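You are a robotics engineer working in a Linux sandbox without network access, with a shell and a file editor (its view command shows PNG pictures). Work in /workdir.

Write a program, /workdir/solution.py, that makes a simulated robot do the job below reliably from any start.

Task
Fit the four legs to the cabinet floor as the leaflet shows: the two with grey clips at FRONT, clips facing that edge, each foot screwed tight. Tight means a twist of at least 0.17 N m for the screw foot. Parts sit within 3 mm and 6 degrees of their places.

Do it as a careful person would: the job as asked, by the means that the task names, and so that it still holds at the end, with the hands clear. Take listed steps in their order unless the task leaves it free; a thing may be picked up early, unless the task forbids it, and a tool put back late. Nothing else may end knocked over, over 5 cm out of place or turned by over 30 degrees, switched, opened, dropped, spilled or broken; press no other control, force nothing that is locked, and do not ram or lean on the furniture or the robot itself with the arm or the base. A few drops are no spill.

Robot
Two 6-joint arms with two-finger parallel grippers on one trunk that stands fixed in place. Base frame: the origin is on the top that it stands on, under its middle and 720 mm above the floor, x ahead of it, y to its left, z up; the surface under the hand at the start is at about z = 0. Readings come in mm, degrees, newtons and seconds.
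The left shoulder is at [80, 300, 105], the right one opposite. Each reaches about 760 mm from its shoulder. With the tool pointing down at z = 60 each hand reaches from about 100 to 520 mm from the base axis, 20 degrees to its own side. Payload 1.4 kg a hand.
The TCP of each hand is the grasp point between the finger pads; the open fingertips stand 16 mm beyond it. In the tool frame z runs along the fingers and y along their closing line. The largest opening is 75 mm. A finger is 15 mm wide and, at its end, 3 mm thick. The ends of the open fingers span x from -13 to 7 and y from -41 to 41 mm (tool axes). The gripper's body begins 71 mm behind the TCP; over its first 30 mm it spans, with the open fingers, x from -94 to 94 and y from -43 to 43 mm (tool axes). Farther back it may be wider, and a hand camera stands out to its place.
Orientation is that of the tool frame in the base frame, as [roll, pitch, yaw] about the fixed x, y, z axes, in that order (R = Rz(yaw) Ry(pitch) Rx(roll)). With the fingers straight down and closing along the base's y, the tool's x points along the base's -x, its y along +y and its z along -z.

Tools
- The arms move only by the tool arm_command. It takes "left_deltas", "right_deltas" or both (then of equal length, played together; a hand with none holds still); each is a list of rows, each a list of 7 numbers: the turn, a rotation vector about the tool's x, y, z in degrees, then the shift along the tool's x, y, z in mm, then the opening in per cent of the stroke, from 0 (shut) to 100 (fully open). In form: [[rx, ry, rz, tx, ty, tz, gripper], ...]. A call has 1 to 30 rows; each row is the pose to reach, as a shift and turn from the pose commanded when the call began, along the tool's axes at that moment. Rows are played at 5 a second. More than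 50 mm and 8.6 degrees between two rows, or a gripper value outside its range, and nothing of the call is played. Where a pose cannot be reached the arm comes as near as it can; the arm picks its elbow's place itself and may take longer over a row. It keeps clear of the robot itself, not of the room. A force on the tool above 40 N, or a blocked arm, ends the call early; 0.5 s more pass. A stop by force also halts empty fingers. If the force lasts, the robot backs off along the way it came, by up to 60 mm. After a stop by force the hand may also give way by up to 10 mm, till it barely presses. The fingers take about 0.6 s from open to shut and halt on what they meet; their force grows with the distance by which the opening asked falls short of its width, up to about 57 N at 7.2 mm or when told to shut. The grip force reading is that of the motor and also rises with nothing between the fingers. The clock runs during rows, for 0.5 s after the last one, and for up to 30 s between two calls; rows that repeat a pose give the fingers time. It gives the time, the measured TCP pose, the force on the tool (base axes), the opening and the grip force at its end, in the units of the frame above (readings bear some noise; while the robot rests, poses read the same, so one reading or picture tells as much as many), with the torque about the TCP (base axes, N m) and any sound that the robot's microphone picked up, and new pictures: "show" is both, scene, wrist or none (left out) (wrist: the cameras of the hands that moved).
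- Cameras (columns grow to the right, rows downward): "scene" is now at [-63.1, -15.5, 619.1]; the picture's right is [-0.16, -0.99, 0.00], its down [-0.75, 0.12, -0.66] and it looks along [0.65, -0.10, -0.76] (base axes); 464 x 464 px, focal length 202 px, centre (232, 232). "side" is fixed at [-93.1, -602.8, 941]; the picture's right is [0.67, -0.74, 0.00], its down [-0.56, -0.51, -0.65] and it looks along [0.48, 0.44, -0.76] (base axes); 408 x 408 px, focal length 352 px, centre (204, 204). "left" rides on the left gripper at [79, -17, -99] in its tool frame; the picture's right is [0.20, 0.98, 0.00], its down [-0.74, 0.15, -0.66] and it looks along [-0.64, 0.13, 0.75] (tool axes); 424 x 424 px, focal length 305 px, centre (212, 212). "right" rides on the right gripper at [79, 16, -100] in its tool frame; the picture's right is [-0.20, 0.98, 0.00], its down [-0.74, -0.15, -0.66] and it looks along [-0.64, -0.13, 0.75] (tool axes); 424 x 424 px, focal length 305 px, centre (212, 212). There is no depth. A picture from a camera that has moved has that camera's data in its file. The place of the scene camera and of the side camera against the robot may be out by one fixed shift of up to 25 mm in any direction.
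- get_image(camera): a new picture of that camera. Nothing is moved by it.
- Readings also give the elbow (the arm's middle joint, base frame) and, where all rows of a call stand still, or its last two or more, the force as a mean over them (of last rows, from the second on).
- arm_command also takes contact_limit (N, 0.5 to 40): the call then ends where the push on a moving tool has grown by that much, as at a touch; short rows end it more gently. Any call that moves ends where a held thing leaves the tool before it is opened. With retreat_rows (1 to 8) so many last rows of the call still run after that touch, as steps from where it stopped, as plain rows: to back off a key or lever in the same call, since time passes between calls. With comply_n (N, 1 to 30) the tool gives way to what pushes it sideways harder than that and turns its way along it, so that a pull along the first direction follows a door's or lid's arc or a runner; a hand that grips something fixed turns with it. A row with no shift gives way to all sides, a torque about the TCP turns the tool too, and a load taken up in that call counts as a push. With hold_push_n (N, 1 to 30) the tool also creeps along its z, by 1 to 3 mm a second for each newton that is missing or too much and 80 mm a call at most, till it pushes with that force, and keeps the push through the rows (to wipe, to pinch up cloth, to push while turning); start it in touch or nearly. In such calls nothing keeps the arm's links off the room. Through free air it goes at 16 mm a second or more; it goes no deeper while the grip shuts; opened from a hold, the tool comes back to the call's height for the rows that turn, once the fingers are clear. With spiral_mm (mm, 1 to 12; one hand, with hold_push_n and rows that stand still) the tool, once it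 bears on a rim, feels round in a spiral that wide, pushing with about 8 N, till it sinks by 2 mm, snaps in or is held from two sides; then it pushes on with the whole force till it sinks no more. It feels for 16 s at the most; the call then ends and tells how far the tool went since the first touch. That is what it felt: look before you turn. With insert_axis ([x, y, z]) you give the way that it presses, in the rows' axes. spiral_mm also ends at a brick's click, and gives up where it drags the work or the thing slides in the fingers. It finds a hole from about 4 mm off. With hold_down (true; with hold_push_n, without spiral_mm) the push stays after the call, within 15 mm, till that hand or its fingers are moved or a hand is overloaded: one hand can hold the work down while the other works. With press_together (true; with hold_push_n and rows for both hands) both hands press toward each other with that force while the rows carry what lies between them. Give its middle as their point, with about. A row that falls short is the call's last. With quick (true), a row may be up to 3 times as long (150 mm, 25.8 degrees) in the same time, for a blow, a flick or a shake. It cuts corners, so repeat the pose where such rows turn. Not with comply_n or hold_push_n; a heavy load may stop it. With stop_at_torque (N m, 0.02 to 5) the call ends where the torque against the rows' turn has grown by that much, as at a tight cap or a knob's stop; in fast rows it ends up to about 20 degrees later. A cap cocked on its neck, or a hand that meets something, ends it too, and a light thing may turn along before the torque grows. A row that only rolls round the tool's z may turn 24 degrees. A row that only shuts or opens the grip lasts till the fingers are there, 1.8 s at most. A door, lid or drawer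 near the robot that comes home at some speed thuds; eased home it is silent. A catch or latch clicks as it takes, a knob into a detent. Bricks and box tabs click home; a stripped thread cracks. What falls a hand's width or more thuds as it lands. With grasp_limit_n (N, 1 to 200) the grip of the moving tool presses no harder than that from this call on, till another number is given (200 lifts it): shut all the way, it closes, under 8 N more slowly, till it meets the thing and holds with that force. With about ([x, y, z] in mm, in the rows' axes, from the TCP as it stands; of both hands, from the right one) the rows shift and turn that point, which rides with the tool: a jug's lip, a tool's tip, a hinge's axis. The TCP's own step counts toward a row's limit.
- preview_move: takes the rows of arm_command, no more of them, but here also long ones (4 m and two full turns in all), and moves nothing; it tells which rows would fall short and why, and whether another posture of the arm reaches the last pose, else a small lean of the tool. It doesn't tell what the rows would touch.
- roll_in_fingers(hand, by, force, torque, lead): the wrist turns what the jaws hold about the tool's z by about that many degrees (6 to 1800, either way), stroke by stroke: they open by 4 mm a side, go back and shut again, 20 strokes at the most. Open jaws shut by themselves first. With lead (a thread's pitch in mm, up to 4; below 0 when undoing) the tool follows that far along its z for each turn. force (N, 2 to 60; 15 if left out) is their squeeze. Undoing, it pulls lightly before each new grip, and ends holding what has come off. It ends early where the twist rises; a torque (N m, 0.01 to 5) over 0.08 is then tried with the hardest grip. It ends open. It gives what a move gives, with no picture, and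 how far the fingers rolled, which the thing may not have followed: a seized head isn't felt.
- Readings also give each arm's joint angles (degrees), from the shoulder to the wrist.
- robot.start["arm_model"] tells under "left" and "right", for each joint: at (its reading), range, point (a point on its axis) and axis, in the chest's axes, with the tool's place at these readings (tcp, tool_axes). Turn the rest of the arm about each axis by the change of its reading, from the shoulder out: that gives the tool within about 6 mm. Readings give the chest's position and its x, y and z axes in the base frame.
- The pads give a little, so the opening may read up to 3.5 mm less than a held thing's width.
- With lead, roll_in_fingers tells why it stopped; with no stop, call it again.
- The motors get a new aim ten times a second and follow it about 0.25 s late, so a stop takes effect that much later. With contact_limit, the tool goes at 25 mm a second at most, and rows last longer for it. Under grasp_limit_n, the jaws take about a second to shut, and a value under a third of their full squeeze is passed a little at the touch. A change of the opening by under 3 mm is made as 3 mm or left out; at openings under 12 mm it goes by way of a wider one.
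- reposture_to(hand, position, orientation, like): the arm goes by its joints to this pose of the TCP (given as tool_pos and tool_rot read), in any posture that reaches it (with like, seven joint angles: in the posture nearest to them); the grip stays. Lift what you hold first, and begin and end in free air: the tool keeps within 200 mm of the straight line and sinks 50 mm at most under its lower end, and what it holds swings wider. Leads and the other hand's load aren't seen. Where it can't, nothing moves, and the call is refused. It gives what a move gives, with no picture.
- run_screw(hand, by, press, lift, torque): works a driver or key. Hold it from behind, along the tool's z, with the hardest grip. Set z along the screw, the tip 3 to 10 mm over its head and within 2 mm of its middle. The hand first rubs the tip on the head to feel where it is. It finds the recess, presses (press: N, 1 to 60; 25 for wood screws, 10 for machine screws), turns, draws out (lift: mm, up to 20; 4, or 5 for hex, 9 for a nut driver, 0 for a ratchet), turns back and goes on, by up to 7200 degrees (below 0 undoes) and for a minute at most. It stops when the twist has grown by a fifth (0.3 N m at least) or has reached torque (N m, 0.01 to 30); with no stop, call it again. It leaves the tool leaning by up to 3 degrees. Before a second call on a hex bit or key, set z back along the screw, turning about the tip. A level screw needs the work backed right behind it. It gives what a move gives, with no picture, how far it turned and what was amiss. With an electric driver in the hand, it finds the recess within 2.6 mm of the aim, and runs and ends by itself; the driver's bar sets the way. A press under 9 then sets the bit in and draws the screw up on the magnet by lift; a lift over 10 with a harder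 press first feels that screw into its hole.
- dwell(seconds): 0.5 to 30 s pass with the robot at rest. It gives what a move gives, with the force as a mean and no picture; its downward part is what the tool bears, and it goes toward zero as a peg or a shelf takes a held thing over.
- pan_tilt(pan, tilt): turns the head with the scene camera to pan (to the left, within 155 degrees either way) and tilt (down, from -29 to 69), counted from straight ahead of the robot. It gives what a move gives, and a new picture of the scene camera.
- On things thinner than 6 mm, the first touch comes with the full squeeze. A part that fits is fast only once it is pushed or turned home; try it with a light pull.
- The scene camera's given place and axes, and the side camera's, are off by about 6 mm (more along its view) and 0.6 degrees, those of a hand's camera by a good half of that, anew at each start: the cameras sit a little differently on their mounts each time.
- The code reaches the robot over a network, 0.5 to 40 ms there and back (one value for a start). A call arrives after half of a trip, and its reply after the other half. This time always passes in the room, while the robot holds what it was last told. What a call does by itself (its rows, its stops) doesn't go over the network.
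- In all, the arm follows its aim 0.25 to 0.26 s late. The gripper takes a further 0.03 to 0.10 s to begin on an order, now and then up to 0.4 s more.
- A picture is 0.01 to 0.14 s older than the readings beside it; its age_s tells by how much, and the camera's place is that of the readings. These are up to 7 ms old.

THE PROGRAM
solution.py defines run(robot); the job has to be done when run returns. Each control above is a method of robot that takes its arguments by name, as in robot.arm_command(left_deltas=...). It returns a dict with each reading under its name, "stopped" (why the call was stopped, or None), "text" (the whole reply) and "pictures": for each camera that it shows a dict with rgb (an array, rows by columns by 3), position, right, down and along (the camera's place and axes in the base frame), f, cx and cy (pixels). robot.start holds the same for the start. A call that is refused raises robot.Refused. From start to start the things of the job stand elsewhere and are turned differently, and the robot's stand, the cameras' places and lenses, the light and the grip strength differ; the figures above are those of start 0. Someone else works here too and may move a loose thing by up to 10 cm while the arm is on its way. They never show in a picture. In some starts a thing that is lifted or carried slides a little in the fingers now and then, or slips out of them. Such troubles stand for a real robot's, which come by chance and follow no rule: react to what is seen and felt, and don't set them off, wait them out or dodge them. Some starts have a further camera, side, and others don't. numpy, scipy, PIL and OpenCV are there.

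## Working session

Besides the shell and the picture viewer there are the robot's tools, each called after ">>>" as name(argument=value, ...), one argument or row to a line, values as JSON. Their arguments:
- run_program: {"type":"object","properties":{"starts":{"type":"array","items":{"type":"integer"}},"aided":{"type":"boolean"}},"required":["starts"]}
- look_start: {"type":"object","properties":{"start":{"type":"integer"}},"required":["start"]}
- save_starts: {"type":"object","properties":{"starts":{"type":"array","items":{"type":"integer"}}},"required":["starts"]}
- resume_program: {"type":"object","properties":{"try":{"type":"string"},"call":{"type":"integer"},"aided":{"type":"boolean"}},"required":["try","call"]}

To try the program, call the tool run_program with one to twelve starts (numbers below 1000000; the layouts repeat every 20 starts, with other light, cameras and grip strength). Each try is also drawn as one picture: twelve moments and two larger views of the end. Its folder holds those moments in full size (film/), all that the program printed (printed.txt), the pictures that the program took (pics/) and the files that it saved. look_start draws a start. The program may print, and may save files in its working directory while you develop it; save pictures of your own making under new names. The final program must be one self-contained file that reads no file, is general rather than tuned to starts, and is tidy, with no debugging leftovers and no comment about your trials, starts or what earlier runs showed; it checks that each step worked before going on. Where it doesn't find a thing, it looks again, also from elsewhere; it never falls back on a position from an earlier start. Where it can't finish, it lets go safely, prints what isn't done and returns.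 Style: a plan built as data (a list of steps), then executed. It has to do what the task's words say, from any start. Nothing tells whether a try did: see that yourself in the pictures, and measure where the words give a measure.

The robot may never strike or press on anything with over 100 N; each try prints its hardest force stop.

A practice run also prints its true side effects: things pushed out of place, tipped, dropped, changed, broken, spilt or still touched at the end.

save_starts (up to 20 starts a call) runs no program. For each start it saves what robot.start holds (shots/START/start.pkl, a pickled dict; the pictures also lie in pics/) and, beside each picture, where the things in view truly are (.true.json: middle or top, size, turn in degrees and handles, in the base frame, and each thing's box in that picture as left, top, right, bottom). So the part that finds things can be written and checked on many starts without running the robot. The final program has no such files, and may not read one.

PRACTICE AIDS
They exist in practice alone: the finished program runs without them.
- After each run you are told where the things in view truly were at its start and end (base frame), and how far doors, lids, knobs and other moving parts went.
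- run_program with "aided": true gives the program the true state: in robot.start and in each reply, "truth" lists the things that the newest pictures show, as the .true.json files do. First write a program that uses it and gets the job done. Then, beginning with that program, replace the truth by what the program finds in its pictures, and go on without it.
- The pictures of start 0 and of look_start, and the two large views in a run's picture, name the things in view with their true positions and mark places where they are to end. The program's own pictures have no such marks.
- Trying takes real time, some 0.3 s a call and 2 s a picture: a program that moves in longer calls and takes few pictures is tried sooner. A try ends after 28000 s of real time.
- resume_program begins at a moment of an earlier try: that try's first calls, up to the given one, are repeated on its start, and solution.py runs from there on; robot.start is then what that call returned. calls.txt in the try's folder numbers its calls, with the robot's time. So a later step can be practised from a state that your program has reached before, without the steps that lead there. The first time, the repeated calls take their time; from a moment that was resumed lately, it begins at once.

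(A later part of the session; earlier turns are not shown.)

View /workdir/pics/m.png

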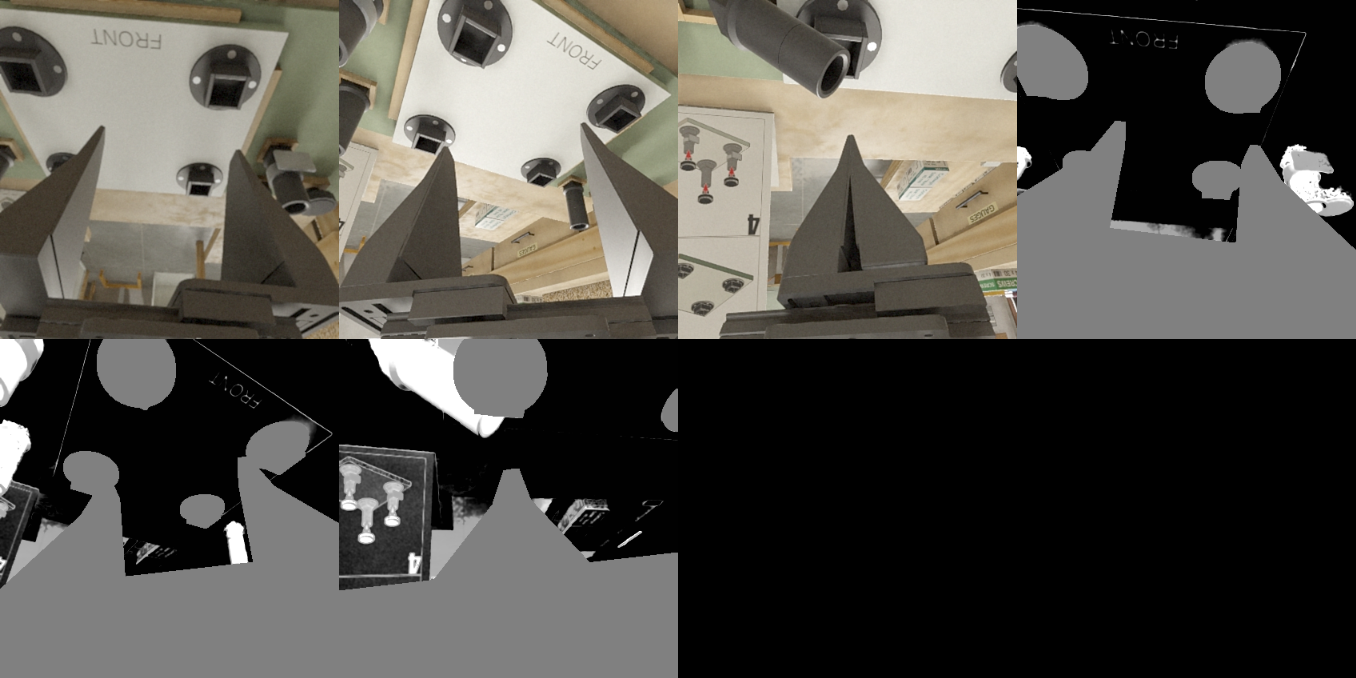

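```bash
cd /workdir && ls -la . src dev runs && cat src/a_geometry.py
```

```text
.:
total 72
drwxr-xr-x  9 agent agent  4096 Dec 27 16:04 .
drwxr-xr-x 22 root  root   4096 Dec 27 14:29 ..
drwxr-xr-x  2 agent agent  4096 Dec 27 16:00 dev
drwxr-xr-x  3 agent agent  4096 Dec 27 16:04 old
drwxr-xr-x  2 agent agent  4096 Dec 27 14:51 pics
drwxr-xr-x 32 agent agent  4096 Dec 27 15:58 runs
drwxr-xr-x 22 agent agent  4096 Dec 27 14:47 shots
-rw-r--r--  1 agent agent 30875 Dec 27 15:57 solution.py
drwxr-xr-x  2 agent agent  4096 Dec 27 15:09 src
drwxr-xr-x  3 agent agent  4096 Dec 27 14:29 start0
-rw-r--r--  1 agent agent   771 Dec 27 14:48 tools_list.py

dev:
total 82412
drwxr-xr-x 2 agent agent     4096 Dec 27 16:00 .
drwxr-xr-x 9 agent agent     4096 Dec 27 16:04 ..
-rw-r--r-- 1 agent agent     1289 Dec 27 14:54 base.py
-rw-r--r-- 1 agent agent     1001 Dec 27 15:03 cal0.py
-rw-r--r-- 1 agent agent     2855 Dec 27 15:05 cal1.py
-rw-r--r-- 1 agent agent     1366 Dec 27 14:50 ex1.py
-rw-r--r-- 1 agent agent     1007 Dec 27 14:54 ex2.py
-rw-r--r-- 1 agent agent     2181 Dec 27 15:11 ex3.py
-rw-r--r-- 1 agent agent     2020 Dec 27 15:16 ex4.py
-rw-r--r-- 1 agent agent     1466 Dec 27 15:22 ex5.py
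-rw-r--r-- 1 agent agent     1482 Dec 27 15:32 ex6.py
-rw-r--r-- 1 agent agent     3560 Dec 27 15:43 ex7.py
-rw-r--r-- 1 agent agent     1899 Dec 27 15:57 ex8.py
-rw-r--r-- 1 agent agent     1047 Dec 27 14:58 fing0.py
-rw-r--r-- 1 agent agent     2726 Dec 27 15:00 fing1.py
-rw-r--r-- 1 agent agent     2318 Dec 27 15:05 fing2.py
-rw-r--r-- 1 agent agent     2181 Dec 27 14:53 geo0.py
-rw-r--r-- 1 agent agent      927 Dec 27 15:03 geo1.pkl
-rw-r--r-- 1 agent agent     4318 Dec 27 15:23 hand0.py
-rw-r--r-- 1 agent agent     1602 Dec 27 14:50 kin.py
-rw-r--r-- 1 agent agent     7589 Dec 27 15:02 kit0.py
-rw-r--r-- 1 agent agent     1584 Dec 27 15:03 kit1.py
-rw-r--r-- 1 agent agent     3547 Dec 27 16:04 lib.py
-rw-r--r-- 1 agent agent      710 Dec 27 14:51 mont.py
-rw-r--r-- 1 agent agent 84147829 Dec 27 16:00 pix.pkl
-rw-r--r-- 1 agent agent    27675 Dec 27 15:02 poses.pkl
-rw-r--r-- 1 agent agent    69556 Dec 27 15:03 poses1.pkl
-rw-r--r-- 1 agent agent      536 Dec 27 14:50 reach.py
-rw-r--r-- 1 agent agent      795 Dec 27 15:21 reach2.py
-rw-r--r-- 1 agent agent      467 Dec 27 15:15 t2.py
-rw-r--r-- 1 agent agent     1056 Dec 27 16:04 t3.py
-rw-r--r-- 1 agent agent     1775 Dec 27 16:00 t4.py
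-rw-r--r-- 1 agent agent     1261 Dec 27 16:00 t5.py
-rw-r--r-- 1 agent agent     1176 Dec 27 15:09 t_panel.py
-rw-r--r-- 1 agent agent     1819 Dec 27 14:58 vis0.py
-rw-r--r-- 1 agent agent      631 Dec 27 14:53 zoom.py

runs:
total 128
drwxr-xr-x 32 agent agent 4096 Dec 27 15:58 .
drwxr-xr-x  9 agent agent 4096 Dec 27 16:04 ..
drwxr-xr-x  4 agent agent 4096 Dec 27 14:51 002_start0
drwxr-xr-x  4 agent agent 4096 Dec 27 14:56 003_start0
drwxr-xr-x  4 agent agent 4096 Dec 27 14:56 003_start1
drwxr-xr-x  4 agent agent 4096 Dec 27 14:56 003_start10
drwxr-xr-x  4 agent agent 4096 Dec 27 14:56 003_start3
drwxr-xr-x  4 agent agent 4096 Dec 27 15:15 004_start0
drwxr-xr-x  4 agent agent 4096 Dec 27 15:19 005_start0
drwxr-xr-x  4 agent agent 4096 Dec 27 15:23 006_start0
drwxr-xr-x  4 agent agent 4096 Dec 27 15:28 007_start0
drwxr-xr-x  4 agent agent 4096 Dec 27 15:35 008_start0
drwxr-xr-x  4 agent agent 4096 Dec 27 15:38 009_start1
drwxr-xr-x  4 agent agent 4096 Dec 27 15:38 009_start10
drwxr-xr-x  4 agent agent 4096 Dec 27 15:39 009_start2
drwxr-xr-x  4 agent agent 4096 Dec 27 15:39 009_start3
drwxr-xr-x  4 agent agent 4096 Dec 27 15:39 009_start4
drwxr-xr-x  4 agent agent 4096 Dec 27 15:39 009_start5
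drwxr-xr-x  4 agent agent 4096 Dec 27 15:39 009_start6
drwxr-xr-x  4 agent agent 4096 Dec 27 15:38 009_start7
drwxr-xr-x  4 agent agent 4096 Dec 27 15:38 009_start8
drwxr-xr-x  4 agent agent 4096 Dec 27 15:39 009_start9
drwxr-xr-x  4 agent agent 4096 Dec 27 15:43 010_start1
drwxr-xr-x  4 agent agent 4096 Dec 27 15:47 011_start2
drwxr-xr-x  4 agent agent 4096 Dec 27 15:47 011_start3
drwxr-xr-x  4 agent agent 4096 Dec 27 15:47 011_start4
drwxr-xr-x  4 agent agent 4096 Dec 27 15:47 011_start5
drwxr-xr-x  4 agent agent 4096 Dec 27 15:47 011_start6
drwxr-xr-x  4 agent agent 4096 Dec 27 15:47 011_start7
drwxr-xr-x  4 agent agent 4096 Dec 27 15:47 011_start8
drwxr-xr-x  4 agent agent 4096 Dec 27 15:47 011_start9
drwxr-xr-x  4 agent agent 4096 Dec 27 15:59 012_start0

src:
total 48
drwxr-xr-x 2 agent agent  4096 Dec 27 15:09 .
drwxr-xr-x 9 agent agent  4096 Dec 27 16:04 ..
-rw-r--r-- 1 agent agent 10102 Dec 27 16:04 a_geometry.py
-rw-r--r-- 1 agent agent 19562 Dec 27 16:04 b_vision.py
-rw-r--r-- 1 agent agent  4817 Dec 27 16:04 c_arm.py
"""Fits four legs and their screw feet to a cabinet floor, in the order of the leaflet.

Lengths are in mm, angles in degrees, poses are 4 x 4 matrices (or stacks of them). The arms'
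readings are some degrees out, so each arm first measures its own errors against the panel with
its hand camera. Every part is then found by fitting its outline to pictures. A part that slips
out of the fingers is searched for and set upright again, in as many grasps as that takes.
"""
from collections import namedtuple
from dataclasses import dataclass
from itertools import product

import cv2
import numpy as np
from scipy.ndimage import map_coordinates
from scipy.optimize import least_squares
from scipy.spatial.transform import Rotation

# ---------------------------------------------------------------------------- poses

X, Y, Z = np.eye(3)


def rotation(vector):
    """The matrix of a rotation vector."""
    vector = np.radians(vector)
    angle = np.linalg.norm(vector, axis=-1)[..., None, None]
    cross = vector[..., [[0, 2, 1], [2, 0, 0], [1, 0, 0]]] * [[0, -1, 1], [1, 0, -1], [-1, 1, 0]]
    return np.eye(3) + np.sinc(angle / np.pi) * cross + np.sinc(angle / 2 / np.pi) ** 2 / 2 * cross @ cross


def turn_of(frame):
    """The rotation vector of a pose or a matrix."""
    turns = Rotation.from_matrix(frame[..., :3, :3].reshape(-1, 3, 3)).as_rotvec()
    return np.degrees(turns).reshape(*frame.shape[:-2], 3)


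def pose(position=(0, 0, 0), axes=np.eye(3)):
    result = np.zeros(np.broadcast_shapes(np.shape(position)[:-1], axes.shape[:-2]) + (4, 4))
    result[..., :3, :3], result[..., :3, 3], result[..., 3, 3] = axes, position, 1
    return result


def turned(angle, axis=Z):
    return pose(axes=rotation(np.multiply.outer(angle, axis)))


def nudge(step):
    """The pose for a rotation vector followed by a shift."""
    return pose(step[..., 3:], rotation(step[..., :3]))


def inverse(frame):
    axes = frame[..., :3, :3].swapaxes(-1, -2)
    return pose(-(axes @ frame[..., :3, 3:])[..., 0], axes)


def step_between(first, second):
    """The turn and shift, in the axes of the first pose, that lead to the second."""
    change = inverse(first) @ second
    return np.concatenate([turn_of(change), change[..., :3, 3]], -1)


def carry(frame, points):
    """Points given in a frame, in the axes that the frame itself is given in."""
    shift = frame[:3, 3] if frame.ndim == 2 else frame[..., None, :3, 3]
    return np.asarray(points, float) @ frame[..., :3, :3].swapaxes(-1, -2) + shift


def raised(frame, height):
    return pose(np.multiply.outer(height, Z)) @ frame


def drawn_back(frame, distance):
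    return frame @ pose(np.multiply.outer(distance, -Z))


def heading_of(vector):
    return np.degrees(np.arctan2(vector[..., 1], vector[..., 0]))


def tilt_of(frame):
    return np.degrees(np.arccos(np.clip(frame[..., 2, 2], -1, 1)))


def wrapped(angle, period=360):
    return (angle + period / 2) % period - period / 2


def hand_pose(position, heading, lean):
    """Fingers down, the camera looking toward heading, the fingertips leaning that way too."""
    return pose(position) @ turned(heading) @ turned(180 - np.asarray(lean), Y)


def length(vectors):
    return np.linalg.norm(vectors, axis=-1)


def unit(vectors):
    return vectors / (length(vectors)[..., None] + 1e-9)


def lattice(*values):
    """All combinations of the values, one in each row."""
    return np.stack(np.meshgrid(*values, indexing="ij"), -1).reshape(-1, len(values)).astype(float)


# ---------------------------------------------------------------------------- shapes of the kit

BOARD_TOP, PANEL_TOP, SOCKET_TOP = 12.0, 30.0, 51.0
PANEL_HALF = (120.0, 132.0)          # the panel's x runs from its FRONT edge to its back
SOCKETS = {"front left": (-75, 90), "front right": (-75, -90), "rear left": (75, 90), "rear right": (75, -90)}
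LEG_LENGTH, PEG_LENGTH, FOOT_LENGTH, HEAD_MIDDLE = 90.0, 18.0, 42.5, 34.0
STEM_LENGTH, PLAIN_STEM, PITCH = 20.0, 8.0, 3.0     # the stem drops PLAIN_STEM deep before its thread bites
KIT = {"clip leg": 2, "plain leg": 2, "foot": 4}

BACKGROUND, DARK, GREY, HIDDEN = range(4)
Mark = namedtuple("Mark", "corners solid outside_brighter")     # a flat polygon on top of a solid
Shape = namedtuple("Shape", "solids marks")


class Solid:
    """A convex piece. Its corners outline it; the box or upright cylinder round them keeps the arms off."""

    def __init__(self, corners, tone=DARK, is_round=False, ripple=0.0):
        self.corners, self.tone, self.is_round, self.ripple = corners, tone, is_round, ripple
        self.middle = (corners.max(0) + corners.min(0)) / 2
        self.half = (corners.max(0) - corners.min(0)) / 2

    def distance(self, points):
        x, y, z = np.moveaxis(abs(points - self.middle) - self.half, -1, 0)
        if self.is_round:
            x, y = np.hypot(x + self.half[0], y + self.half[1]) - self.half[0], -1e3
        outside = np.sqrt(np.maximum(x, 0) ** 2 + np.maximum(y, 0) ** 2 + np.maximum(z, 0) ** 2)
        return outside + np.minimum(np.maximum(np.maximum(x, y), z), 0)


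def ring(radius, z, middle=(0, 0), count=32):
    angle = np.arange(count) * 2 * np.pi / count
    return np.c_[middle[0] + radius * np.cos(angle), middle[1] + radius * np.sin(angle), np.full(count, z)]


def drum(*profile, middle=(0, 0), **looks):
    """A round solid from (radius, height) pairs."""
    return Solid(np.vstack([ring(radius, z, middle) for radius, z in profile]), is_round=True, **looks)


def block(half_x, half_y, zs, middle=(0, 0), **looks):
    return Solid(lattice((-half_x, half_x), (-half_y, half_y), zs) + [*middle, 0], **looks)


def panel_shape():
    solids, marks = [], []
    for x, y in SOCKETS.values():
        for dx, dy in ((26, 0), (-26, 0), (0, 26), (0, -26)):
            marks.append(Mark(ring(3.4, 33.9, (x + dx, y + dy), 16), len(solids), -1))
        solids.append(drum((32.9, PANEL_TOP), (32.9, 32.4), middle=(x, y)))
        marks.append(Mark(block(13.45, 13.45, [SOCKET_TOP], (x, y)).corners, len(solids), 1))
        solids.append(block(17.1, 17.1, (33, SOCKET_TOP), (x, y)))
    return Shape(solids, marks)


def leg_shape(tube_bottom, *more):
    tube = drum((15.9, tube_bottom), (15.9, LEG_LENGTH))
    shoulder = drum((18.7, PEG_LENGTH), (18.7, 21), (16, 23))
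    bore = Mark(ring(11.25, LEG_LENGTH - 0.8), 0, 1)
    return Shape([tube, shoulder, block(13, 13, (0, PEG_LENGTH)), *more], [bore])


SHAPES = {
    "panel": panel_shape(),
    "plain leg": leg_shape(23),
    "clip leg": leg_shape(52, drum((15.9, 23), (15.9, 37)), drum((18.6, 37), (18.6, 52), tone=GREY),
                          block(1.9, 19.7, (32, 57.5), (-26.1, 0), tone=GREY)),
    "foot": Shape([drum((25.4, 27.5), (25.4, 40.5), ripple=0.8), drum((20.8, 40.5), (20.8, FOOT_LENGTH)),
                   drum((14, STEM_LENGTH), (17, 27.5)),
                   drum((8, 0), (9.8, 2), (9.8, STEM_LENGTH), ripple=0.3)], []),
}


def panel_border():
    """Points on the edge of the panel's top, and for each the way out of the panel."""
    points, outward = [], []
    for axis, side in product((0, 1), (-1, 1)):
        for along in np.arange(6 - PANEL_HALF[1 - axis], PANEL_HALF[1 - axis], 6):
            points.append(np.roll([side * PANEL_HALF[axis], along], axis))
            outward.append(np.roll([side, 0], axis))
    return np.c_[points, np.full(len(points), PANEL_TOP)], np.c_[outward, np.zeros(len(points))]


BORDER, BORDER_OUT = panel_border()


@dataclass(eq=False)
class Part:
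    """A part's z runs up its axis from the end of its peg or stem; a clip faces along -x."""
    kind: str
    pose: np.ndarray

    @property
    def solids(self):
        return SHAPES[self.kind].solids

    @property
    def core(self):
        """The middle of its bulk, in its own frame."""
        return Z * {"panel": PANEL_TOP, "foot": 29.0}.get(self.kind, LEG_LENGTH / 2)

    @property
    def place(self):
        return carry(self.pose, self.core)


# ---------------------------------------------------------------------------- shape of the gripper

STROKE = 75.0
# The corners of a finger that outline it for the hand camera: tool x, depth from the pad, tool z.
FINGER_OUTLINE = np.array([(-51.6, 2.33, -38.0), (-6.13, -0.24, 13.37), (6.85, 0.47, 15.89),
                           (6.85, 2.52, 15.89), (7.06, 7.44, -12.59), (7.22, 19.64, -42.0)])
FINGER_EDGES = [(0, 1, np.linspace(0.1, 0.93, 14)), (1, 2, np.linspace(0.2, 0.8, 4)),
                (3, 4, np.linspace(0.15, 0.85, 6)), (4, 5, np.linspace(0.1, 0.9, 12))]
FINGER_SECTIONS = [lattice((-7, 7), (0, 3), [16]), lattice((-28, 7), (0, 8), [-12]),
                   lattice((-70, 14), (0, 32), [-70])]
GRIPPER_BODY = lattice((-50, 22), (-90, 90), (-90, -61))
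# Rows of balls that fill a finger: tool z, radius, first and last tool x, how many.
FINGER_ROWS = [(14.5, 1.5, -5.5, 5.5, 3), (7, 2.3, -11.5, 4.7, 3), (-2, 3.1, -17, 4, 4), (-12, 4, -24, 3, 4),
               (-24, 7, -33, 1, 4), (-40, 11, -45, -2, 4), (-60, 17, -80, -2, 4)]
# Balls round the gripper's rail and motor, with some room to spare: tool x, y, z and radius.
BODY_BALLS = np.vstack([lattice((-80, -56, -32, -6), (-34, 0, 34), [-84], [20]),
                        lattice([-44], [0], (-112, -140), [40])])


def finger_solids(width):
    return [(np.vstack(FINGER_SECTIONS[i:i + 2]) + Y * width / 2) * [1, side, 1]
            for side in (-1, 1) for i in (0, 1)]


def finger_edges(width):
    """Points on the outlines of both fingers, with the way the outline runs at each."""
    points = np.array([FINGER_OUTLINE[a] * (1 - t) + FINGER_OUTLINE[b] * t
                       for a, b, spread in FINGER_EDGES for t in spread]) + Y * width / 2
    ways = np.array([FINGER_OUTLINE[b] - FINGER_OUTLINE[a] for a, b, spread in FINGER_EDGES for _ in spread])
    return np.vstack([points, points * [1, -1, 1]]), np.vstack([ways, ways * [-1, 1, -1]])


def finger_balls(width):
    return np.array([(x, side * (width / 2 + radius), z, radius) for side in (-1, 1)
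                     for z, radius, first, last, count in FINGER_ROWS for x in np.linspace(first, last, count)])
```

```bash
cd /workdir && cat src/b_vision.py
```

```text
# ---------------------------------------------------------------------------- pictures

SHADE, BLUE = 0, 1     # channels: black plastic is darkest in one, white and grey stand out in the other
Edges = namedtuple("Edges", "points normals signs channels slack")
Fit = namedtuple("Fit", "pose support count")


class View:
    """A picture with the pose of its camera and, for a hand camera, of the gripper in it."""

    def __init__(self, picture, camera=None, tool=None, width=None, white=None):
        self.rgb = picture["rgb"].astype(np.float32)
        self.focal = picture["f"]
        self.centre = np.array([picture["cx"], picture["cy"]]) - 0.5
        self.size = np.array(self.rgb.shape[1::-1])
        self.camera = camera_pose(picture) if camera is None else camera
        self.to_camera = inverse(self.camera)
        gain = 200 / max(np.percentile(self.rgb[..., 1], 95), 60)
        self.channels = [cv2.GaussianBlur(self.rgb @ np.float32(mix) * gain, (0, 0), 0.6)
                         for mix in ((0.4, 0.7, -0.1), (0, 0.2, 0.8))]
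        self.white = white
        self.body = self.mask([] if tool is None else [carry(tool, GRIPPER_BODY)])
        fingers = [] if tool is None else [carry(tool, solid) for solid in finger_solids(width)]
        self.gripper = self.body | self.mask(fingers)

    def local(self, points):
        return carry(self.to_camera, points)

    def pixels(self, local):
        return self.centre + self.focal * local[..., :2] / np.maximum(local[..., 2:], 1)

    def project(self, points):
        return self.pixels(self.local(points))

    def scale(self, points):
        """Pixels to the mm at these points."""
        return self.focal / np.maximum(self.local(points)[..., 2], 40)

    def inside(self, pixels, margin=5):
        return ((pixels > margin) & (pixels < self.size - 1 - margin)).all(-1)

    def lookup(self, image, pixels):
        index = np.clip(np.rint(pixels), 0, self.size - 1).astype(int)
        return image[index[..., 1], index[..., 0]]

    def sees(self, points):
        local = self.local(points)
        pixels = self.pixels(local)
        return (local[..., 2] > 40) & self.inside(pixels) & ~self.lookup(self.gripper, pixels)

    def paint(self, image, corners, value):
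        local = self.local(corners)
        if local[:, 2].min() > 15:
            fill(image, self.pixels(local), value)

    def mask(self, solids, margin=3):
        image = np.zeros(self.rgb.shape[:2], np.uint8)
        for corners in solids:
            self.paint(image, corners, 1)
        return cv2.dilate(image, np.ones((2 * margin + 1,) * 2, np.uint8)) > 0

    def evidence(self, known):
        """Near 1 on black plastic that nothing known explains, less on grey, -1 on wood, green and white."""
        colour = cv2.GaussianBlur(self.rgb, (0, 0), 0.8) / np.float32(self.white)
        light = colour.mean(-1)
        blueness = (colour[..., 2] - colour[..., 1]) / (light + 0.1)
        neutral = (blueness + 0.17 - 0.11 * light) / 0.035
        value = np.clip(np.minimum(neutral, np.interp(light, (0.28, 0.4, 0.62, 0.78), (1, 0.4, 0.3, -1))), -1, 1)
        explained = self.mask([carry(part.pose, solid.corners) for part in known for solid in part.solids], 2)
        return np.where(explained | self.gripper, 0, value).astype(np.float32)

    def find_edges(self, pixels, normals, signs, channels, reach):
        """Offset along each normal of the likeliest edge, and a weight for its contrast."""
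        steps = np.arange(-reach - 1.5, reach + 1.51, 0.5)
        spots = (pixels[:, None, None] + steps[:, None, None] * normals[:, None, None]
                 + np.array([-1, 0, 1])[:, None] * (normals[:, ::-1] * [1, -1])[:, None, None])
        profile = np.zeros(spots.shape[:2])
        for index, image in enumerate(self.channels):
            chosen = spots[channels == index]
            profile[channels == index] = map_coordinates(
                image, [chosen[..., 1], chosen[..., 0]], order=1, mode="nearest").mean(-1)
        slope = profile[:, 2:] - profile[:, :-2]
        slope = np.where(signs[:, None] == 0, abs(slope), slope * signs[:, None])
        before, at, after, steps = slope[:, :-2], slope[:, 1:-1], slope[:, 2:], steps[2:-2]
        score = at * (at >= before) * (at >= after) * np.exp(-0.6 * (steps / reach) ** 2)
        best = np.arange(len(pixels)), score.argmax(1)
        bend = np.minimum(before[best] - 2 * at[best] + after[best], -1e-6)
        offset = steps[best[1]] + np.clip(0.25 * (before[best] - after[best]) / bend, -0.5, 0.5)
        return offset, np.clip(at[best] / 12, 0, 1) * (score[best] > 3)


def camera_pose(picture):
    axes = np.array([picture["right"], picture["down"], picture["along"]]).T
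    return pose(picture["position"], rotation(turn_of(axes)))


def fill(image, pixels, value):
    cv2.fillConvexPoly(image, cv2.convexHull(np.rint(pixels * 16).astype(np.int32)), value, shift=4)


def outline(view, corners, spacing=3.5):
    """Points along the outline of a convex solid, with the outward normals in the picture."""
    local = view.local(corners)
    if local[:, 2].min() < 25:
        return np.zeros((0, 3)), np.zeros((0, 2))
    pixels = view.pixels(local)
    first = cv2.convexHull(pixels.astype(np.float32), returnPoints=False)[:, 0]
    second = np.roll(first, -1)
    sides = pixels[second] - pixels[first]
    ends = np.r_[0, np.cumsum(length(sides) + 1e-6)]
    spots = np.arange(spacing / 2, ends[-1], spacing)
    side = np.searchsorted(ends, spots) - 1
    share = ((spots - ends[side]) / np.diff(ends)[side])[:, None]
    near, far = (1 - share) / local[first[side], 2:], share / local[second[side], 2:]
    points = (corners[first[side]] * near + corners[second[side]] * far) / (near + far)
    normals = unit(sides[side, ::-1] * [1, -1])
    normals *= np.sign(((pixels[first[side]] - pixels.mean(0)) * normals).sum(1))[:, None]
    return points, normals


class Sketch:
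    """Which solid each pixel of a view should show if a part lay at a given pose among the others."""

    def __init__(self, view, part, frame, others, held):
        self.view, self.part, self.frame = view, part, frame
        placed = [(frame, solid) for solid in part.solids]
        placed += [(other.pose, solid) for other in others if other is not part for solid in other.solids]
        self.tones = np.array([solid.tone for _, solid in placed] + [HIDDEN, BACKGROUND])
        self.nothing, own = len(placed) + 1, len(part.solids)
        self.owner = np.full(view.rgb.shape[:2], self.nothing, np.uint8)
        depths = [solid.distance(carry(inverse(at), view.camera[:3, 3])) for at, solid in placed]
        for index in np.argsort(depths)[::-1]:
            view.paint(self.owner, carry(placed[index][0], placed[index][1].corners), int(index))
        self.owner[view.body | (view.gripper & ((self.owner >= own) | (not held)))] = len(placed)

    def owners(self, points, normals, *distances):
        pixels = self.view.project(points)
        return [self.view.lookup(self.owner, pixels + distance * normals) for distance in distances]

    def stretches(self):
        """Stretches of edge: points, normals, which of them show, the step's sign, its channel, ripple."""
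        view, frame, tones = self.view, self.frame, self.tones
        for index, solid in enumerate(self.part.solids):
            points, normals = outline(view, carry(frame, solid.corners))
            inner, outer, beyond = self.owners(points, normals, -1.5, 2, 4.5)
            free = (inner == index) & (tones[outer] == tones[beyond])
            steps = {DARK: ((BACKGROUND, 1, SHADE), (GREY, 1, BLUE)),
                     GREY: ((BACKGROUND, 0, BLUE), (DARK, -1, BLUE))}[solid.tone]
            for tone, sign, channel in steps:
                yield points, normals, free & (tones[outer] == tone), sign, channel, solid.ripple
        for mark in SHAPES[self.part.kind].marks:
            corners = carry(frame, mark.corners)
            if unit(view.camera[:3, 3] - corners[0]) @ frame[:3, 2] > 0.3:
                points, normals = outline(view, corners)
                inner, outer = self.owners(points, normals, -2, 1.5)
                yield points, normals, (inner == mark.solid) & (outer == mark.solid), mark.outside_brighter, SHADE, 0
        if self.part.kind == "panel":
            points, outward = carry(frame, BORDER), BORDER_OUT @ frame[:3, :3].T
            pixels = view.project(points)
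            normals = unit(view.project(points + np.cross(outward, frame[:3, 2])) - pixels)[:, ::-1] * [1, -1]
            normals *= np.sign(((view.project(points + outward) - pixels) * normals).sum(1))[:, None]
            free = (np.array(self.owners(points, normals, -5, 0, 5)) == self.nothing).all(0)
            yield points, normals, free & (view.local(points)[:, 2] > 30), -1, BLUE, 0

    def edges(self):
        """The part's edges that should show as a step in brightness."""
        found = []
        for points, normals, shown, sign, channel, ripple in self.stretches():
            shown = shown & self.view.inside(self.view.project(points))
            found.append((points[shown], normals[shown], np.full(shown.sum(), sign),
                          np.full(shown.sum(), channel), 1 + ripple * self.view.scale(points[shown])))
        return Edges(*[np.concatenate(column) for column in zip(*found)])


def rough_step(view, edges, pivot, spread):
    """The small move about pivot that puts an outline best on the steps in the picture."""
    chosen = np.flatnonzero(edges.signs != 0)
    chosen = chosen[::max(1, len(chosen) // 120)]
    if len(chosen) < 12:
        return np.zeros(6)
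    points, normals = carry(inverse(pivot), edges.points[chosen]), edges.normals[chosen]
    random = np.random.default_rng(0)
    steps = random.normal(size=(2500, 6)) * spread * 1.3
    for gap, scatter in ((6, 0.3), (4, 0.15), (3, 0.07), (2, 0)):
        pixels = view.pixels(carry(view.to_camera @ pivot @ nudge(steps), points))
        blurred = np.dstack([cv2.GaussianBlur(image, (0, 0), gap / 2) for image in view.channels])
        contrast = view.lookup(blurred, pixels + gap * normals) - view.lookup(blurred, pixels - gap * normals)
        contrast = contrast[:, np.arange(len(chosen)), edges.channels[chosen]] * edges.signs[chosen]
        seen = view.inside(pixels) & ~view.lookup(view.body, pixels)
        score = (np.tanh(contrast / 40) * seen).mean(1) - 0.004 * ((steps / spread) ** 2).sum(1)
        best = steps[np.argsort(-score)[:30]]
        steps = np.vstack([best, np.repeat(best, 30, 0) + random.normal(size=(900, 6)) * spread * scatter])
    return best[0]


def edge_misses(sketch, pivot, step, reach):
    """For each edge point: how far off it is found, how that changes with the step, its weight and slack."""
    view, edges = sketch.view, sketch.edges()
    pixels = view.project(edges.points)
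    offset, weight = view.find_edges(pixels, edges.normals, edges.signs, edges.channels, reach)
    moves = pivot @ nudge(step + np.eye(6) * 0.01) @ inverse(pivot @ nudge(step))
    slopes = ((view.project(carry(moves, edges.points)) - pixels) * edges.normals).sum(-1).T / 0.01
    return offset, slopes, weight, edges.slack


def fit_part(views, part, others, spread, pivot=None, held=False, search=False):
    """Fits a part's pose to its edges. spread: how far it may have turned and shifted about pivot."""
    pivot = pose(part.place) if pivot is None else pivot
    spread, relative = np.asarray(spread, float), inverse(pivot) @ part.pose
    starts = [(np.zeros(6), (3, 3, 2.5)), (np.zeros(6), (7, 5, 3, 2.5, 2.5))]
    if search:
        edges = Sketch(views[0], part, part.pose, others, held).edges()
        starts.append((rough_step(views[0], edges, pivot, spread), (7, 5, 3, 2.5, 2.5)))
    fits = [Fit(part.pose, 0.0, 0)]
    for step, reaches in starts:
        for reach in reaches:
            frame = pivot @ nudge(step) @ relative
            found = [edge_misses(Sketch(view, part, frame, others, held), pivot, step, reach) for view in views]
            offset, slopes, weight, slack = [np.concatenate(column) for column in zip(*found)]
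            change = np.zeros(6)
            for _ in range(5):
                miss = (offset - slopes @ change) / slack
                trust = weight / slack ** 2 / (1 + (miss * 4 / reach) ** 2)
                change = np.linalg.solve(slopes.T @ (slopes * trust[:, None]) + np.diag(spread ** -2),
                                         slopes.T @ (offset * trust) - step / spread ** 2)
            step = step + change
        if len(miss) >= 20:
            support = np.mean((abs(miss) < 1) * np.minimum(2 * weight, 1))
            fits.append(Fit(pivot @ nudge(step) @ relative, support, len(miss)))
    return max(fits, key=lambda fit: fit.support * fit.count ** 0.25)


def fit_mount(views, mount):
    """The camera's place on the gripper, from the open fingers' outlines; also the root of its information."""
    spread, step = np.array([0.2, 0.2, 0.2, 2.2, 2.2, 4.0]), np.zeros(6)
    points, ways = finger_edges(STROKE)
    for reach in (22, 18, 14, 10, 7, 5, 3, 3):
        information, pull = np.diag(spread ** -2), -step / spread ** 2
        to_camera = inverse(mount @ nudge(step))
        shifted = inverse(mount @ nudge(step + np.eye(6) * 0.01))
        for view in views:
            pixels = view.pixels(carry(to_camera, points))
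            normals = unit(view.pixels(carry(to_camera, points + 0.01 * ways)) - pixels)[:, ::-1] * [1, -1]
            offset, weight = view.find_edges(pixels, normals, np.ones(len(pixels)),
                                             np.full(len(pixels), SHADE), reach)
            weight *= view.inside(pixels) / (1 + (offset * 4 / reach) ** 2) * 6 / len(views)
            slopes = ((view.pixels(carry(shifted, points)) - pixels) * normals).sum(-1).T / 0.01
            information = information + slopes.T @ (slopes * weight[:, None])
            pull = pull + slopes.T @ (offset * weight)
        step = step + np.linalg.solve(information, pull)
    return mount @ nudge(step), np.linalg.cholesky(information).T


# ---------------------------------------------------------------------------- searching


def find_panel(view):
    """The panel in a picture from afar: a white rectangle with four black sockets. Returns pose, score."""
    cell, reach = 3.0, 62
    xs, ys = np.arange(-100, 850, cell), np.arange(-650, 650, cell)
    pixels = view.project(lattice(xs, ys, [34])).reshape(len(xs), len(ys), 2).astype(np.float32)
    plan = cv2.remap(view.channels[BLUE], pixels[..., 0], pixels[..., 1], cv2.INTER_LINEAR, borderValue=90)
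    offsets = np.arange(-reach, reach + 1) * cell
    patch = lattice(offsets, offsets, [0]).reshape(len(offsets), len(offsets), 3)
    best = (-1.0, None)
    for heading in np.arange(-90, 90, 3.0):
        local = abs(carry(turned(-heading), patch)[..., :2])
        template = np.where((local < PANEL_HALF).all(-1), 1.0, 0.4)
        template[length(local - SOCKETS["rear left"]) < 33] = 0
        mask = (local < np.add(PANEL_HALF, 15)).all(-1)
        template = ((template - template[mask].mean()) * mask).astype(np.float32)
        mask = mask.astype(np.float32)
        total, squares = (cv2.matchTemplate(image, mask, cv2.TM_CCORR) for image in (plan, plan ** 2))
        scatter = np.sqrt(np.maximum(squares - total ** 2 / mask.sum(), 100 * mask.sum()))
        score = cv2.matchTemplate(plan, template, cv2.TM_CCORR) / scatter / np.linalg.norm(template)
        _, peak, _, (column, row) = cv2.minMaxLoc(score)
        if peak > best[0]:
            best = peak, pose((xs[row + reach], ys[column + reach], 0)) @ turned(heading)
    return best[1], best[0]


def panel_colours(view, panel, xs, ys):
    """The colours that a view shows on a patch of the panel's top."""
    points = carry(panel.pose, lattice(xs, ys, [PANEL_TOP]))
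    return view.lookup(view.rgb, view.project(points[view.sees(points)]))


def ink_near_edge(views, panel, side):
    """How much print shows between the two sockets along one of the panel's long edges."""
    amounts = []
    for view in views:
        light = panel_colours(view, panel, side * np.arange(85, 115), np.arange(-32, 33)).sum(-1)
        if len(light) > 1500:
            amounts.append(1 - np.percentile(light, 4) / np.median(light))
    return np.median(amounts) if amounts else 0.0


def find_spots(views, known, middle, count):
    """Points near middle where the views agree on a part-sized patch of plastic that nothing known explains."""
    offsets = np.arange(-280, 281, 7)
    points = lattice(middle[0] + offsets, middle[1] + offsets, np.arange(10, 100, 9))
    total, sightings = np.zeros(len(points)), np.zeros(len(points))
    for view in views:
        evidence, scale = view.evidence(known), view.scale(middle)
        patches = (cv2.GaussianBlur(evidence, (0, 0), 7 * scale)
                   - np.maximum(cv2.GaussianBlur(evidence, (0, 0), 45 * scale), 0))
        seen = view.sees(points)
        total[seen] += view.lookup(patches, view.project(points[seen]))
        sightings += seen
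    score, spots = total / (sightings + 1) * (sightings > 1), []
    while len(spots) < count and score.max() > 0.15:
        spots.append(points[score.argmax()])
        score[length((points - spots[-1]) * [1, 1, 0.5]) < 40] = 0
    return spots


def covered(views, evidence, part, frames):
    """For each pose, the area of plastic that the part's silhouette covers, less that of other things."""
    total = np.zeros(len(frames))
    for view, values in zip(views, evidence):
        pixels = [view.project(carry(frames, solid.corners)) for solid in part.solids]
        every = np.concatenate(pixels, 1)
        lows = np.clip(every.min(1), 0, view.size).astype(int)
        highs = np.clip(every.max(1) + 2, 0, view.size).astype(int)
        area = view.scale(part.place) ** -2
        for index, (low, high) in enumerate(zip(lows, highs)):
            window = values[low[1]:high[1], low[0]:high[0]]
            if window.size:
                silhouette = np.zeros(window.shape, np.float32)
                for corners in pixels:
                    fill(silhouette, corners[index] - low, 1)
                total[index] += (silhouette * window).sum() * area
    return total


def match_silhouette(views, known, part, starts, spread, chains):
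    """Poses that cover the plastic well, best first, each climbed to from one of the best starts."""
    evidence = [view.evidence(known) for view in views]
    random = np.random.default_rng(0)
    frames = starts[np.argsort(-covered(views, evidence, part, starts))[:chains]]
    for share in np.geomspace(1, 0.1, 10):
        steps = random.normal(size=(20, 1, 6)) * spread * share
        steps[0] = 0
        pivots = pose(carry(frames, [part.core])[:, 0])
        trials = pivots @ nudge(steps) @ inverse(pivots) @ frames
        scores = covered(views, evidence, part, trials.reshape(-1, 4, 4)).reshape(trials.shape[:2])
        frames = trials[scores.argmax(0), np.arange(len(frames))]
    return frames[np.argsort(-scores.max(0))]


def filled_share(views, part, others):
    """How much of the part's silhouette shows plastic, in the view where that is least."""
    shares = []
    for view in views:
        values = view.evidence([other for other in others if other is not part])
        values = values[view.mask([carry(part.pose, solid.corners) for solid in part.solids], 0)]
        if np.count_nonzero(values) > 150:
            shares.append(np.mean(values[values != 0] > 0))
    return min(shares, default=0.0)
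```

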